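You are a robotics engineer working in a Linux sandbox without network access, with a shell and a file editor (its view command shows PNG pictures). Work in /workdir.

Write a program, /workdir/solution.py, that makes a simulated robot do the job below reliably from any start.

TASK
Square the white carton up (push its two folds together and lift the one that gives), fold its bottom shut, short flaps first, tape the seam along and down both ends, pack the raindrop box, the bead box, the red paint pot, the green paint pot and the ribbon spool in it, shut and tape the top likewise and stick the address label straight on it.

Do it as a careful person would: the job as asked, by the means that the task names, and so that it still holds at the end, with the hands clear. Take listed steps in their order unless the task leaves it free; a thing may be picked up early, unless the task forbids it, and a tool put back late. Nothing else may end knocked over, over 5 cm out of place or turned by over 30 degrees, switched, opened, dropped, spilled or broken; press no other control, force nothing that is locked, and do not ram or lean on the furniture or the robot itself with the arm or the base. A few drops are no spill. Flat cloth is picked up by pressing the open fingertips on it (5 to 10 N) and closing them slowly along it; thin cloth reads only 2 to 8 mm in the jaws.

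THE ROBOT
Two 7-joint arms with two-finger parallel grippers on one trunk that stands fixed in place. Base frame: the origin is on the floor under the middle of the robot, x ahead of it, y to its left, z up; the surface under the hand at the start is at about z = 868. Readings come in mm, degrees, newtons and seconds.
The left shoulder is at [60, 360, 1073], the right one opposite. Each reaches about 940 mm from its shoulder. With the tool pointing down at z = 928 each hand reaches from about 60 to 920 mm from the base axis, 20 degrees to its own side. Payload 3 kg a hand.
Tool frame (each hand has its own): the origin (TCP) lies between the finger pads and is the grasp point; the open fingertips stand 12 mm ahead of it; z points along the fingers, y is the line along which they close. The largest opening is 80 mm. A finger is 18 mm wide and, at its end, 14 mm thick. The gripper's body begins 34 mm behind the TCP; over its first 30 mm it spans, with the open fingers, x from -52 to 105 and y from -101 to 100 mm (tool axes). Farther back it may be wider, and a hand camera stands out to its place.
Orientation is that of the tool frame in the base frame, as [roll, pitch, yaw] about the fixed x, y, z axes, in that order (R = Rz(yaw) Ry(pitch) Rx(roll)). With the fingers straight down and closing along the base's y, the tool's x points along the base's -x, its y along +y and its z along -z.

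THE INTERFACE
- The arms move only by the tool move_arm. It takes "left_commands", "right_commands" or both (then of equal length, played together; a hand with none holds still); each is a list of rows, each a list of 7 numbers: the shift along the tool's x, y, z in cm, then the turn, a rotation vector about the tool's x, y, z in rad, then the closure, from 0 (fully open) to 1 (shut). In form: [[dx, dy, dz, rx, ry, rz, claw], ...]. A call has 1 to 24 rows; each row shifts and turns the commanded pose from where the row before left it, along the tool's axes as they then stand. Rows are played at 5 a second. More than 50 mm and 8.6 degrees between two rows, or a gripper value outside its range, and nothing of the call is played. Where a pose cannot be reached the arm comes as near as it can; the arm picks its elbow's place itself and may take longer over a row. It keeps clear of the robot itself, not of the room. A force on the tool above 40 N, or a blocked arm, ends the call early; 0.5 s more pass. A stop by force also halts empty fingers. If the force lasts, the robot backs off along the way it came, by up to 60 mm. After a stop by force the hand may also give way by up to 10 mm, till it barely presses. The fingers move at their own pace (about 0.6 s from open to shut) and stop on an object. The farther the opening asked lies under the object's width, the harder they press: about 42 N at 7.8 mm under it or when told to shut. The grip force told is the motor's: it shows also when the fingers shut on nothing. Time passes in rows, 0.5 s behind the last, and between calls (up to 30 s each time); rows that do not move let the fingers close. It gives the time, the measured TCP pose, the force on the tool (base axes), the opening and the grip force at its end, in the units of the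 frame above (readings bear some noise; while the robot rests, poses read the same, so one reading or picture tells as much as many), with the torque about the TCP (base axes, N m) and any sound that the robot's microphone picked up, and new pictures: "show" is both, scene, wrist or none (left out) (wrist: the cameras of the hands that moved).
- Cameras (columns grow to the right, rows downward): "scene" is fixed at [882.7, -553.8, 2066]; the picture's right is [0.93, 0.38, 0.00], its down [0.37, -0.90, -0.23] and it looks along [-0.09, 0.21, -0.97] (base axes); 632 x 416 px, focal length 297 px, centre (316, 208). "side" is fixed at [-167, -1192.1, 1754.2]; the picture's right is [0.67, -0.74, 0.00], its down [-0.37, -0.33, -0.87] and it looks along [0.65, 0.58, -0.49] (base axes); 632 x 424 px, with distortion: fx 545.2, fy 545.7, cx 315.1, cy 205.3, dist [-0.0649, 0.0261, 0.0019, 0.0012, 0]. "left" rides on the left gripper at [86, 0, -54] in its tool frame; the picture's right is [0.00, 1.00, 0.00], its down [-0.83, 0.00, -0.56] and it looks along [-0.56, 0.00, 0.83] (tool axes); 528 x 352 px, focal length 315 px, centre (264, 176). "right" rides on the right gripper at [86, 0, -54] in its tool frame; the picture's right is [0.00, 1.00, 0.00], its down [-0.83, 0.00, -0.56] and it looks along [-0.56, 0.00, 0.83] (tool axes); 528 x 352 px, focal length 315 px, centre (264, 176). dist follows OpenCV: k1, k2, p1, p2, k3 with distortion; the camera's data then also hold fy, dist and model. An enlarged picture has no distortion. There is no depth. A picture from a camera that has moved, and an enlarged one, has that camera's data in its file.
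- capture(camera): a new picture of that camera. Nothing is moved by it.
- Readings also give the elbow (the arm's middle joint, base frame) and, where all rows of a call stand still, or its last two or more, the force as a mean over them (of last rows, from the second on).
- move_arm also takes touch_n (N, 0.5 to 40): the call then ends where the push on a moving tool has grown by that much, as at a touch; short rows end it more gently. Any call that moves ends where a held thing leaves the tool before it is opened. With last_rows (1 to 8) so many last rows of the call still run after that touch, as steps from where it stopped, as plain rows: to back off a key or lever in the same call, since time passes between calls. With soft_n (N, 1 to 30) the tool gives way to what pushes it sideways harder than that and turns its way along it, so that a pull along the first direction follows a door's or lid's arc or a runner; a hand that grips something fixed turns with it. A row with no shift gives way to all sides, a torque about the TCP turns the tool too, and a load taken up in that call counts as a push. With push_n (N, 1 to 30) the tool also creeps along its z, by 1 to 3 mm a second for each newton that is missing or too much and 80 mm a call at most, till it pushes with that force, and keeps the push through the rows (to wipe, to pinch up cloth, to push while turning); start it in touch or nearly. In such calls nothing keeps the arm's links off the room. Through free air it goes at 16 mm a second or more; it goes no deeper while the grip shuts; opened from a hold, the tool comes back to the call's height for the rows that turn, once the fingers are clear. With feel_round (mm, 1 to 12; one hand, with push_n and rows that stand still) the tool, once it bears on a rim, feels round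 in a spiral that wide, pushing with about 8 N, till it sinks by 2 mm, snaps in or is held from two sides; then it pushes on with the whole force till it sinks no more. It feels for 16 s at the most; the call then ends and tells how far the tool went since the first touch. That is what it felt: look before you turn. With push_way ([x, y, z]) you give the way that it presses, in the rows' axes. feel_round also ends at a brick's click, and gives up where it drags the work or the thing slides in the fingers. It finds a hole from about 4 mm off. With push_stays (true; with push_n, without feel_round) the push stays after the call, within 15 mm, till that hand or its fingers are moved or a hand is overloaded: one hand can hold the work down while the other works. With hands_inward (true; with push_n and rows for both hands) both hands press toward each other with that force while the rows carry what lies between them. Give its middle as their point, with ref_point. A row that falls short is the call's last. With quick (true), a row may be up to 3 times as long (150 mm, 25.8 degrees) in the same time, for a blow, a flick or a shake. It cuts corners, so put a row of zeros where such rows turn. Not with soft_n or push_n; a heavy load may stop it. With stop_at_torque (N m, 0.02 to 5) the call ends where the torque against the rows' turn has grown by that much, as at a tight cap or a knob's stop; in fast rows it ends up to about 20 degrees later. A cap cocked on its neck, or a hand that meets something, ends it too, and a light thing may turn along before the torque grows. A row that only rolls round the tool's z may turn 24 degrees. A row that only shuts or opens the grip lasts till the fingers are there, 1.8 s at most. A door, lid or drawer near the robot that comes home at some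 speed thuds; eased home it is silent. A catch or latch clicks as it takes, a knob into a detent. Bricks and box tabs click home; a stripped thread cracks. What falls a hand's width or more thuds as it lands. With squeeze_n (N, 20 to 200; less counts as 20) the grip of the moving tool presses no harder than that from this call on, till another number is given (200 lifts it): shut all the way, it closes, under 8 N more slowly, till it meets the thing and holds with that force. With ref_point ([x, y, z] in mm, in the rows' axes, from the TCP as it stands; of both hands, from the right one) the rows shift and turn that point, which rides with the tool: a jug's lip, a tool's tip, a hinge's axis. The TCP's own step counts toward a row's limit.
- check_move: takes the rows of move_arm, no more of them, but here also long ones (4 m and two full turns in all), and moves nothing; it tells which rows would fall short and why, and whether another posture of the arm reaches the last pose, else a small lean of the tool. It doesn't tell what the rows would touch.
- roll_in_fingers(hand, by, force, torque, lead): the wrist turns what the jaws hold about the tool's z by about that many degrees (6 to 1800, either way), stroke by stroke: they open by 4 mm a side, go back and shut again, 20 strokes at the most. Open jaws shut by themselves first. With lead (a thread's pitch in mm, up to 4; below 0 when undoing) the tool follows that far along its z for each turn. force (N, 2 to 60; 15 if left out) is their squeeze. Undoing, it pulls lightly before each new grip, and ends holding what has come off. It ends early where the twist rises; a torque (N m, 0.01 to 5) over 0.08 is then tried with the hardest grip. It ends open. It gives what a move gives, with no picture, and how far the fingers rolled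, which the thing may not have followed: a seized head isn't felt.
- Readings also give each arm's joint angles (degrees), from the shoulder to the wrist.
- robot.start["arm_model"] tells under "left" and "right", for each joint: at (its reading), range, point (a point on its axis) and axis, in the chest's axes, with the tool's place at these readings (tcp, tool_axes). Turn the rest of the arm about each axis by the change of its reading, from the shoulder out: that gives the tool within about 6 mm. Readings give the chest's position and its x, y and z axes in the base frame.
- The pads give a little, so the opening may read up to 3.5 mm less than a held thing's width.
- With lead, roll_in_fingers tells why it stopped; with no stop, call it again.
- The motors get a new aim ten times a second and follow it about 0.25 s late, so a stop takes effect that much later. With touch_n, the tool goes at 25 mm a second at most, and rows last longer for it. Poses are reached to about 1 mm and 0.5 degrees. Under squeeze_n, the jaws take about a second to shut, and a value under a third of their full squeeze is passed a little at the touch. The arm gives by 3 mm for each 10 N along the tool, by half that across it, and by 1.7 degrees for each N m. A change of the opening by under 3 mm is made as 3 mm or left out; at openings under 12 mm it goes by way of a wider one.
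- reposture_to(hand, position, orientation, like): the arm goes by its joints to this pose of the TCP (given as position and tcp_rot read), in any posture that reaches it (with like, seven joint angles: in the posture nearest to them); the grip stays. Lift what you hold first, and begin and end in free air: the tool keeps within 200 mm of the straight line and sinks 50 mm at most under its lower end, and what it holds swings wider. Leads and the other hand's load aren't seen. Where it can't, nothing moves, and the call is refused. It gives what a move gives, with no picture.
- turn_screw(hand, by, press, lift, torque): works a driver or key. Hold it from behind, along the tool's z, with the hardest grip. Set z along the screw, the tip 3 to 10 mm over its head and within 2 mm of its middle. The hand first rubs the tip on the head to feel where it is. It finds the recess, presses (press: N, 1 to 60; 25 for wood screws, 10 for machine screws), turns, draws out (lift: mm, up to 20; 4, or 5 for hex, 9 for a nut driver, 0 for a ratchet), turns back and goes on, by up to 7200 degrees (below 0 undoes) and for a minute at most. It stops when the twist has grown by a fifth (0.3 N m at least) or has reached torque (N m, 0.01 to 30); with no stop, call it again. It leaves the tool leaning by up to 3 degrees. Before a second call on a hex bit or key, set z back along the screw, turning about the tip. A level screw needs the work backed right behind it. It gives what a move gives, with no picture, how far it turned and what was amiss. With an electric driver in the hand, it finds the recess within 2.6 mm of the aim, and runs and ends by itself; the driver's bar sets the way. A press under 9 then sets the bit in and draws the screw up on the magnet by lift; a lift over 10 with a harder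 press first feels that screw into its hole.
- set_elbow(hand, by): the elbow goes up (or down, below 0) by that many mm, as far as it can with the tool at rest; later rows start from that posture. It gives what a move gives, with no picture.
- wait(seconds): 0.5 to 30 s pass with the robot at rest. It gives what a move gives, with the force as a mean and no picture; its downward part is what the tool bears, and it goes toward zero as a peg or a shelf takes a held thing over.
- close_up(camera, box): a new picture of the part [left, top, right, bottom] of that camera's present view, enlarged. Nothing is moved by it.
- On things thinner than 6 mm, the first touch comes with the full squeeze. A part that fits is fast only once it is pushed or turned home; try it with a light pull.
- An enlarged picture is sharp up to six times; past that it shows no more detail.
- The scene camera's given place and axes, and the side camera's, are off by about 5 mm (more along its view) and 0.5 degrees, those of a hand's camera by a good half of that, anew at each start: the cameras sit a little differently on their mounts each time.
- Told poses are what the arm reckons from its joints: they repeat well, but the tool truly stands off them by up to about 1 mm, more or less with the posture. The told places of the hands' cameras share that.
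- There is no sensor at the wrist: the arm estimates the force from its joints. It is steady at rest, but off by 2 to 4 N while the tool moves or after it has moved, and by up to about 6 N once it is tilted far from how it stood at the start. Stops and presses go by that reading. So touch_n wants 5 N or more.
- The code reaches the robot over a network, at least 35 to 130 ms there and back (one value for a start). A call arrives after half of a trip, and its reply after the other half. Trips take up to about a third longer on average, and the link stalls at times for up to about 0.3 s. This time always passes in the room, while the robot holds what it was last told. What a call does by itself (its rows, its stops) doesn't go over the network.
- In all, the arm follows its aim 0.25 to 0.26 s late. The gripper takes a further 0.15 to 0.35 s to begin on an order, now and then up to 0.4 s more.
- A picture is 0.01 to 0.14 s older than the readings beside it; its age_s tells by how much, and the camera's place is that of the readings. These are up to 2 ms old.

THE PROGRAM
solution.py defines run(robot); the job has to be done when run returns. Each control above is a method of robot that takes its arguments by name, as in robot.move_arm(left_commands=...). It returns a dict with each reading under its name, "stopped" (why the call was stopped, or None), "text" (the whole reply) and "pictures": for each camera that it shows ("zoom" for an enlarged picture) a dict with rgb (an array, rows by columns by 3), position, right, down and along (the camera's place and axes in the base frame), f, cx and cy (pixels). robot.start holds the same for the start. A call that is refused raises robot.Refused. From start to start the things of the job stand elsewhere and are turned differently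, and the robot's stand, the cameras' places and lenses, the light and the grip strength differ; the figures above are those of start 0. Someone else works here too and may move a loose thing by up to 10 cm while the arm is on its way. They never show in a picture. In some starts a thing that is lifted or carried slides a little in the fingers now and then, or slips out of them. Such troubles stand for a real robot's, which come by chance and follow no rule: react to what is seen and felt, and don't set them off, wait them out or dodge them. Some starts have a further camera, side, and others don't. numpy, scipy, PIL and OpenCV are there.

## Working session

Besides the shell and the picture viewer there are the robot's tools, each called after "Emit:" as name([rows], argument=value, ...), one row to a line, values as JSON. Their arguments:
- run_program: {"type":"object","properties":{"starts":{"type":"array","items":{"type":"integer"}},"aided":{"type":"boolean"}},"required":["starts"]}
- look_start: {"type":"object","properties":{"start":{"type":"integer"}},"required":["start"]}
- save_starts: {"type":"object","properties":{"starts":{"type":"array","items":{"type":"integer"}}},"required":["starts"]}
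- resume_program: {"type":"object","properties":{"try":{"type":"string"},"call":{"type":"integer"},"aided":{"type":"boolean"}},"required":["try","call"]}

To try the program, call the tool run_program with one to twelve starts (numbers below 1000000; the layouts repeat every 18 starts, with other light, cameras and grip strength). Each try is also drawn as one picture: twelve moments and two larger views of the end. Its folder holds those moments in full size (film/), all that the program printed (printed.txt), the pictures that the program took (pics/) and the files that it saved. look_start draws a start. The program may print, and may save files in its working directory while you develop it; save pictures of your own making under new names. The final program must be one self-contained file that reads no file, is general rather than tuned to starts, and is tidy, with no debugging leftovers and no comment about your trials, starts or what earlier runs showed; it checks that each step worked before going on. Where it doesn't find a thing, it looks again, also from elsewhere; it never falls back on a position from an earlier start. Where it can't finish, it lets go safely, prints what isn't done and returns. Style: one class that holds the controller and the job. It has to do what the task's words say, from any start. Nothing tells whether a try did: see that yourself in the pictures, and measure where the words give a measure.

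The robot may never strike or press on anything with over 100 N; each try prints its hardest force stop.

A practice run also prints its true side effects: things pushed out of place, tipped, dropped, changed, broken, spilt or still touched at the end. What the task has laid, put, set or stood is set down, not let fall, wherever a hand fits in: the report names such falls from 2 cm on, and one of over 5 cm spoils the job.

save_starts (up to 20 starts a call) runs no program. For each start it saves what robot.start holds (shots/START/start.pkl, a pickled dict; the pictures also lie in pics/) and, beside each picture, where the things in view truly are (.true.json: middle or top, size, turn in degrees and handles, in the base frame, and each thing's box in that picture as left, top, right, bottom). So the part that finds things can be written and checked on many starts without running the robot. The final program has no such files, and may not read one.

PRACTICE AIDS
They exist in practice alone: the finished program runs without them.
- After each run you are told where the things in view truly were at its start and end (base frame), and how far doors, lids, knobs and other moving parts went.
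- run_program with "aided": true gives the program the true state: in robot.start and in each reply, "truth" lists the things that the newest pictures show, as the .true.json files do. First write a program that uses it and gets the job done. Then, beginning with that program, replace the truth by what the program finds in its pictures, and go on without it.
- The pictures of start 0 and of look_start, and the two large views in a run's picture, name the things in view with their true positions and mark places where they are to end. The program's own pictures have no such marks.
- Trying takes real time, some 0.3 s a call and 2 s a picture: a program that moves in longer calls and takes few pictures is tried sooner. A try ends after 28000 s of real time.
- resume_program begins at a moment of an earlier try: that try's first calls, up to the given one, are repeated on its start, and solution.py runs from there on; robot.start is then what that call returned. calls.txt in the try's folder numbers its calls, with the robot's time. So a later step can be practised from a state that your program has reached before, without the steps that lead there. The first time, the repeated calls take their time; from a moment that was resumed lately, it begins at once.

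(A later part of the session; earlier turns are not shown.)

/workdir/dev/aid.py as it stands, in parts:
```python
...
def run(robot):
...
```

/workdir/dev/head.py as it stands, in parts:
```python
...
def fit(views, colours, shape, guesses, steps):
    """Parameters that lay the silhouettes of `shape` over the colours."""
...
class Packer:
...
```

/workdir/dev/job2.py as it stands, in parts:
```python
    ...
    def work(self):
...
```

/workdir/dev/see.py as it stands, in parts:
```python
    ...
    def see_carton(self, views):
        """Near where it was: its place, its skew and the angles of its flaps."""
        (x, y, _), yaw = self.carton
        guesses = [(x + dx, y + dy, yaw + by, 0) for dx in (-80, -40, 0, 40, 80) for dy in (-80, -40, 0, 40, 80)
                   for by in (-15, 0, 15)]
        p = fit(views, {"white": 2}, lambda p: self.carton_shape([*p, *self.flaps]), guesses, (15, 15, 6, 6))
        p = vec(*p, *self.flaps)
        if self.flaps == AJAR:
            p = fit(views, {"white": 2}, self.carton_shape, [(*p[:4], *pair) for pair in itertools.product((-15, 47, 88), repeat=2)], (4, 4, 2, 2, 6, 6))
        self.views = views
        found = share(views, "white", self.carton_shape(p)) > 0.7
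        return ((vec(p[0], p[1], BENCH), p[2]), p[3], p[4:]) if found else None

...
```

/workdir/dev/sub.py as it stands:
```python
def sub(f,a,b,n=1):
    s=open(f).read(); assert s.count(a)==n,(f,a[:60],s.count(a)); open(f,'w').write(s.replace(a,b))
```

```bash
cd /workdir/dev; cat > final.py <<'EOF'
# builds the final single file
import py_compile, ast, re
src=''.join(open(f).read() for f in ('head.py','job.py','job2.py','see.py'))
src+='\n\ndef run(robot):\n    Packer(robot).work()\n'
open('../solution.py','w').write(src); py_compile.compile('../solution.py',doraise=True)
for i,l in enumerate(src.splitlines(),1):
    if len(l)>120: print('long',i,len(l))
tree=ast.parse(src)
names=[n.name for n in ast.walk(tree) if isinstance(n,ast.FunctionDef)]
names+=[t.id for n in tree.body if isinstance(n,ast.Assign) for tt in n.targets for t in ast.walk(tt) if isinstance(t,ast.Name)]
for n in names:
    if len(re.findall(r'\b'+n+r'\b',src))<2 and n not in('run','__init__'): print('unused',n)
for f in ast.walk(tree):
    if isinstance(f,ast.FunctionDef):
        st={n.id for n in ast.walk(f) if isinstance(n,ast.Name) and isinstance(n.ctx,ast.Store)}|{a.arg for a in f.args.args}
        ld={n.id for n in ast.walk(f) if isinstance(n,ast.Name) and isinstance(n.ctx,ast.Load)}
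        if st-ld-{'_','self'}: print('unused in',f.name,st-ld-{'_','self'})
print(len(src.splitlines()),'lines')
EOF
python3 - <<'EOF'
from sub import sub
sub('see.py','''            p = fit(views, {"white": 2}, self.carton_shape, [(*p[:4], *pair) for pair in itertools.product((-15, 47, 88), repeat=2)], (4, 4, 2, 2, 6, 6))
''','''            guesses = [(*p[:4], *pair) for pair in itertools.product((-15, 47, 88), repeat=2)]
            p = fit(views, {"white": 2}, self.carton_shape, guesses, (4, 4, 2, 2, 6, 6))
''')
EOF
python3 final.py; grep -h ^OFF ../runs/083*/log.txt | awk '{print $0}' | sort | uniq | head -40; cat aid.py
```

```text
1546 lines
OFF <genexpr> left [ 0.5 -0.3  2.8] 0.4
OFF <genexpr> left [ 0.6 -0.7  2.8] 0.4
OFF <genexpr> left [ 2.6  1.4 -1.6] 0.4
OFF <genexpr> left [ 2.6  1.7 -0.1] 0.5
OFF <genexpr> left [ 2.7  0.5 -0.1] 0.7
OFF <genexpr> left [ 2.7  1.3 -1.2] 0.5
OFF <genexpr> left [ 2.8  0.7 -0.3] 0.7
OFF <genexpr> left [ 2.8  1.3 -0.2] 0.3
OFF <genexpr> left [ 5.1  2.  -1.6] 0.4
OFF <genexpr> left [-0.3 -0.3  2.9] 0.3
OFF <genexpr> left [-0.6 -0.3  2.7] 0.2
OFF <genexpr> left [-0.8 -1.6  2.3] 0.3
OFF <genexpr> left [-0.8 -1.7  3.7] 0.2
OFF <genexpr> left [-0.9 -1.5  2. ] 0.3
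OFF <genexpr> left [-1.  -0.4  2.5] 0.3
OFF <genexpr> left [-1.  -1.6  1.8] 0.3
OFF <genexpr> left [-1.4 -1.2  3.5] 0.3
OFF <genexpr> left [-1.4 -1.3  4.2] 0.3
OFF <genexpr> left [-1.4 -1.4  3.6] 0.3
OFF <genexpr> left [-1.5 -0.9  2.8] 0.4
OFF <genexpr> left [-1.6 -1.3  3.5] 0.3
OFF <genexpr> left [-1.6 -1.4  3.4] 0.3
OFF <genexpr> left [-1.9 -1.3  1.6] 0.4
OFF <genexpr> left [-2.  -0.4  1.6] 0.1
OFF <genexpr> left [0.7 0.1 2.5] 0.4
OFF <genexpr> left [0.7 0.2 2.9] 0.4
OFF <genexpr> left [0.8 0.2 2.5] 0.4
OFF <genexpr> left [0.8 0.2 2.6] 0.4
OFF <genexpr> left [2.4 0.4 2.8] 0.3
OFF <genexpr> left [2.5 0.2 3. ] 0.3
OFF <genexpr> left [2.5 0.4 2.6] 0.3
OFF <genexpr> left [2.5 0.7 0.9] 0.3
OFF <genexpr> left [2.6 0.2 2.6] 0.3
OFF <genexpr> left [2.6 0.6 2.3] 0.4
OFF <genexpr> left [2.7 0.5 1.3] 0.7
OFF <genexpr> left [2.7 0.8 0.8] 0.4
OFF <genexpr> right [ 0.1 -2.   2.2] 0.7
OFF <genexpr> right [ 0.3 -2.3  2.1] 0.8
OFF <genexpr> right [ 0.8 -0.6  2.6] 0.5
OFF <genexpr> right [ 0.8 -3.   0.3] 0.6

import pickle, base64, os, traceback
from PIL import Image
np.set_printoptions(precision=1,suppress=True,linewidth=170)
_log=open('log.txt','w')
def log(*a): print(*a,file=_log,flush=True)
EDGES=[510,425,432,435,385,372,375,488,385,470,437,452,520,490,385,485,430,430]
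LABELS=[(858,50),(765,21),(763,29),(816,-88),(754,-50),(730,12),(749,120),(808,100),(708,-50),(871,-29),(753,78),(808,100),(870,48),(808,150),(786,-31),(772,88),(805,-76),(758,150)]
class Tap:
    def __init__(s,robot,owner): s.r=robot; s.o=owner; s.start=robot.start; s.Refused=robot.Refused
    def __getattr__(s,name):
        f=getattr(s.r,name)
        def g(**k):
            r=f(**k); s.o.note(name,r,k); return r
        return g
class Dev(Packer):
    def __init__(s,robot):
        s.truth={}; s.time=robot.start.get('time_s',0); s.n=0
        for t in robot.start.get('truth') or []: s.truth[t['name']]=t
        super().__init__(Tap(robot,s))
    def note(s,name,r,k):
        for t in r.get('truth') or []:
            n=t['name']; o=s.truth.get(n); s.truth[n]=t
            if o and 'centre' in t and ('white carton' not in n or n=='white carton'):
                c=vec(*t['centre']); d=c-o['centre']; near={h:norm(vec(*r.get(h+'_position',s.reply[h+'_position']))-c) for h in HANDS}
                if norm(d)>7 and (n!='white carton' and min(near.values())>90 or min(near.values())>260 and abs(d[2])<50) and (n not in THINGS or n in s.things) and n!='address label' and 'cardboard' not in n: log('NOTE moved',n,d,'to',c,'tilt',t.get('tilt'),'hands',np.array(list(near.values())).astype(int))
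        s.time=r.get('time_s',s.time); s.last=r
        if name not in('move_arm','reposture_to','set_elbow'): return
        who=[f.name for f in traceback.extract_stack() if f.name not in('g','note','move','must','shift','run','work','<module>','_run_code','_run_module_code','run_path','_run_module_as_main','<lambda>')][-2:]
        o=f"{r['time_s']:.0f} {'.'.join(who)}"
        for h in HANDS:
            if h+'_commands' in k or k.get('hand')==h:
                q=vec(*r[h+'_joint angles']); m=np.minimum(q-vec(-164,-99,-164,6,-164,-33,-209),vec(164,99,164,174,164,179,119)-q)
                o+=f" {h[0].upper()}{np.round(r[h+'_position']).astype(int)} F{np.round(r[h+'_ft_force']).astype(int)} w{r[h+'_gripper_width']:.0f}"+(f' q{m.argmin()+1}!{m.min():.0f}' if m.min()<8 else '')
                if name=='reposture_to' or who[-1] in('roll_tape','hold_flaps','grip_flaps','carry_by_flaps') or 'elbow' in name or getattr(s,'verbose',0): o+=f" q{q.astype(int)} e{np.round(r[h+'_elbow']).astype(int)}"
        if r.get('heard'): o+=' heard='+r['heard']
        if r.get('stopped'): o+=' STOP '+str(r['stopped'])[:80]
        for l in r['text'].split('\n'):
            if 'short by' in l: o+=' SHORT '+l[l.find('(row'):][:90]
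        log(o+' |'+s.ptxt())
    def move(s,*a,**k):
        r=super().move(*a,**k)
        for h in HANDS:
            d=s.pose(h)[0]-s.aim[h][0]
            if h in k and norm(d)>2.5 and norm(s.force(h))<5: log('OFF',[f.name for f in traceback.extract_stack() if f.name not in('move','must','shift','feel','<lambda>')][-1],h,d,round(math.degrees(Rotation.from_matrix(s.aim[h][1].T@s.pose(h)[1]).magnitude()),1))
        return r
    def ptxt(s):
        o=''
        for n,t in s.truth.items():
            if n=='white carton': o=f" C{np.array(t['centre']).astype(int)} y{t['yaw']:.0f} t{t['tilt']}"+o
            elif 'now' in t and abs(t['now'])>2.5 and n.split()[2:] not in(['back','wall'],['right','wall']): o+=' '+''.join(w[0] for w in n.split()[2:4])+f"{t['now']:.0f}"
        return o
    def snap(s,name,p=None,mm=600,cam='side'):
        if cam not in s.cams: return
        c=s.cams[cam]; H,W=c['shape']
        p=s.at(0,0,0) if p is None else p; d=p-c['position']; z=d@c['along']
        u=c['cx']+c['f']*(d@c['right'])/z; v=c['cy']+c['f']*(d@c['down'])/z; w=min(mm/2*c['f']/z,H*.74)
        u=np.clip(u,w,W-w); v=np.clip(v,w/1.5,H-w/1.5)
        r=s.robot.close_up(camera=cam,box=[int(u-w),int(v-w/1.5),int(u+w),int(v+w/1.5)])
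        Image.fromarray(r['pictures']['zoom']['rgb']).save(f'a{s.time:04.0f}_{name}.png')
    def refresh(s):
        for c in s.cams: s.robot.capture(camera=c)
    def checkpoint(s,name):
        st={k:v for k,v in s.__dict__.items() if k not in('robot','reply','last','fresh','views','lastview')}
        pickle.dump(st,open(f'state_{name}.pkl','wb')); log(f'== {name} t={s.time}')
    def tr(s,kind):
        T=s.truth; M=lambda y:turn(Z,y)
        if kind in THINGS: t=T[kind]; return vec(*t['centre']),t['yaw']+90,(.01 if THINGS[kind][3] else 180)
        if kind=='gun': t=T['red tape gun']; return vec(*t['centre']),t['yaw'],360
        if kind=='label': t=T['address label']; return vec(*t['centre']),t['yaw']+90,360
        if kind=='flat': t=T['white carton left wall']; yaw=T['white carton inside']['yaw']+90; return vec(*T['white carton inside']['top'])+M(yaw)@X*40,yaw,360
        if kind=='carton':
            W={n:s.fresh.get('white carton'+n) for n in('',' back wall',' left wall',' right wall')}; c=s.carton[0]; o=[]
            for n,t in W.items():
                if t and 'yaw' in t:
                    long=n in('',' back wall'); yaw=t['yaw']+(0 if long else 90); yaw=s.carton[1]+wrap(yaw-s.carton[1],180); q=vec(*t['centre']); d=M(yaw)@(Y if long else X)
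                    o.append([*(q-d*np.sign(d@(q-c))*(101.7 if long else 116.7)),yaw])
            o=np.mean(o,0); return o[:3],o[3],180
    def view(s,hand):
        v=super().view(hand); v.rgb=s.last['pictures'][hand]['rgb']; v.shot={k:x for k,x in s.last['pictures'][hand].items()}; v.truth=s.last.get('truth'); v.wood=s.wood[hand]; s.lastview=v; return v
    def rec(s,kind,views,found,args=()):
        try:
            s.fresh={t['name']:t for v in views for t in v.truth}; c,yaw,per=s.tr(kind)
            e=None if found is None else (*(found[0]-c)[:2],wrap(found[1]-yaw,per))
        except Exception as x: c=yaw=None; e=None if found is None else 'no truth '+repr(x)[:40]+str([n[13:] for n in s.fresh if 'carton' in n] if kind=='carton' else '')[:80]
        log('SEE',kind,len(views),np.array(e) if isinstance(e,tuple) else e,None if found is None else (found[0][:2],round(float(found[1]),1)))
        s.dump(kind,views,args,(c,yaw)); return found
    def see_flat(s,v): return s.rec('flat',v,super().see_flat(v))
    def see_gun(s,v): return s.rec('gun',v,super().see_gun(v))
    def see_label(s,v): return s.rec('label',v,super().see_label(v))
    def see_carton(s,v):
        r=super().see_carton(v); s.rec('carton',v,r and r[0],(s.flaps,))
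        if r: log('SKEW',round(r[1],1),r[2],s.ptxt())
        return r
    def see_thing(s,n,v,*a):
        r=s.rec(n,v,super().see_thing(n,v,*a),a)
        if n in s.fallen: log('NOTE fallen',n,s.size[n],'tilt',s.truth.get(n,{}).get('tilt'))
        return r
    def stayed(s,place,shape,colour,*hands):
        V=[s.view(h) for h in hands]; b=vec(*place[0][:2],place[1]); q=fit(V,{colour:2},shape,[b],(8,8,3)); s.dump('stayed',V,(place,colour)); sh=share(V,colour,shape(q))
        r=sh>.6 and (abs(q-b)<(16,12,5)).all(); log('STAYED' if r else 'NOTE not stayed',colour,q-b,round(sh,2)); return r
    def tape_shows(s):
        r=super().tape_shows(); s.dump('tape',s.views,()); s.snap('taped',None,450)
        if not r: log('NOTE tape does not show')
        return r
    def lies_inside(s,n):
        r=super().lies_inside(n); v=s.lastview; s.dump('packed',[v],(n,)); t=s.truth.get(n)
        if t: log('PACKED' if r else 'NOTE not inside',n,turn(Z,-s.carton[1])@(vec(*t['centre'])-s.carton[0]),t['yaw'],t.get('tilt'))
        return r
    def attempt(s,*steps):
        try:
            for f in steps: f()
        except (Stuck,s.robot.Refused) as e:
            log('NOTE setback',e); s.snap('setback',s.aim['right'][0]*.5+s.aim['left'][0]*.5-100*Z,800); return False
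        return True
    def dump(s,kind,views,args,true=(None,None)):
        s.nv=getattr(s,'nv',0)+1
        pickle.dump(dict(kind=kind,views=[dict(hand=v.hand,shot=v.shot,tool=v.tool,wood=v.wood) for v in views],args=args,true=true,state={k:s.__dict__[k] for k in('edge','top','carton','mount','things','gun','label')}),open(f'v{s.nv:03d}_{kind.replace(" ","")}.pkl','wb'))
def run(robot):
    s=KIND(robot); names=[n for n,_ in STAGES]; first=0
    s.cams={k:{**{a:(np.array(b) if isinstance(b,list) else b) for a,b in p.items() if a!='rgb'},'shape':p['rgb'].shape[:2]} for k,p in robot.start.get('pictures',{}).items() if k in('scene','side')}
    if STATE:
        s.__dict__.update(pickle.loads(base64.b64decode(STATE))); first=names.index(FROM if FROM!="end" else s.next); s.reply=robot.wait(seconds=.5); s.refresh()
    for name,f in STAGES[first:]:
        s.checkpoint(name)
        try: f(s)
        except (Stuck,robot.Refused) as e:
            log('STUCK',name,e); print('STUCK',name,e); s.snap('stuck',s.aim['right'][0],800); return
        s.next=(names+[None])[names.index(name)+1]
        if name==UNTIL: break
    s.checkpoint('end')
```

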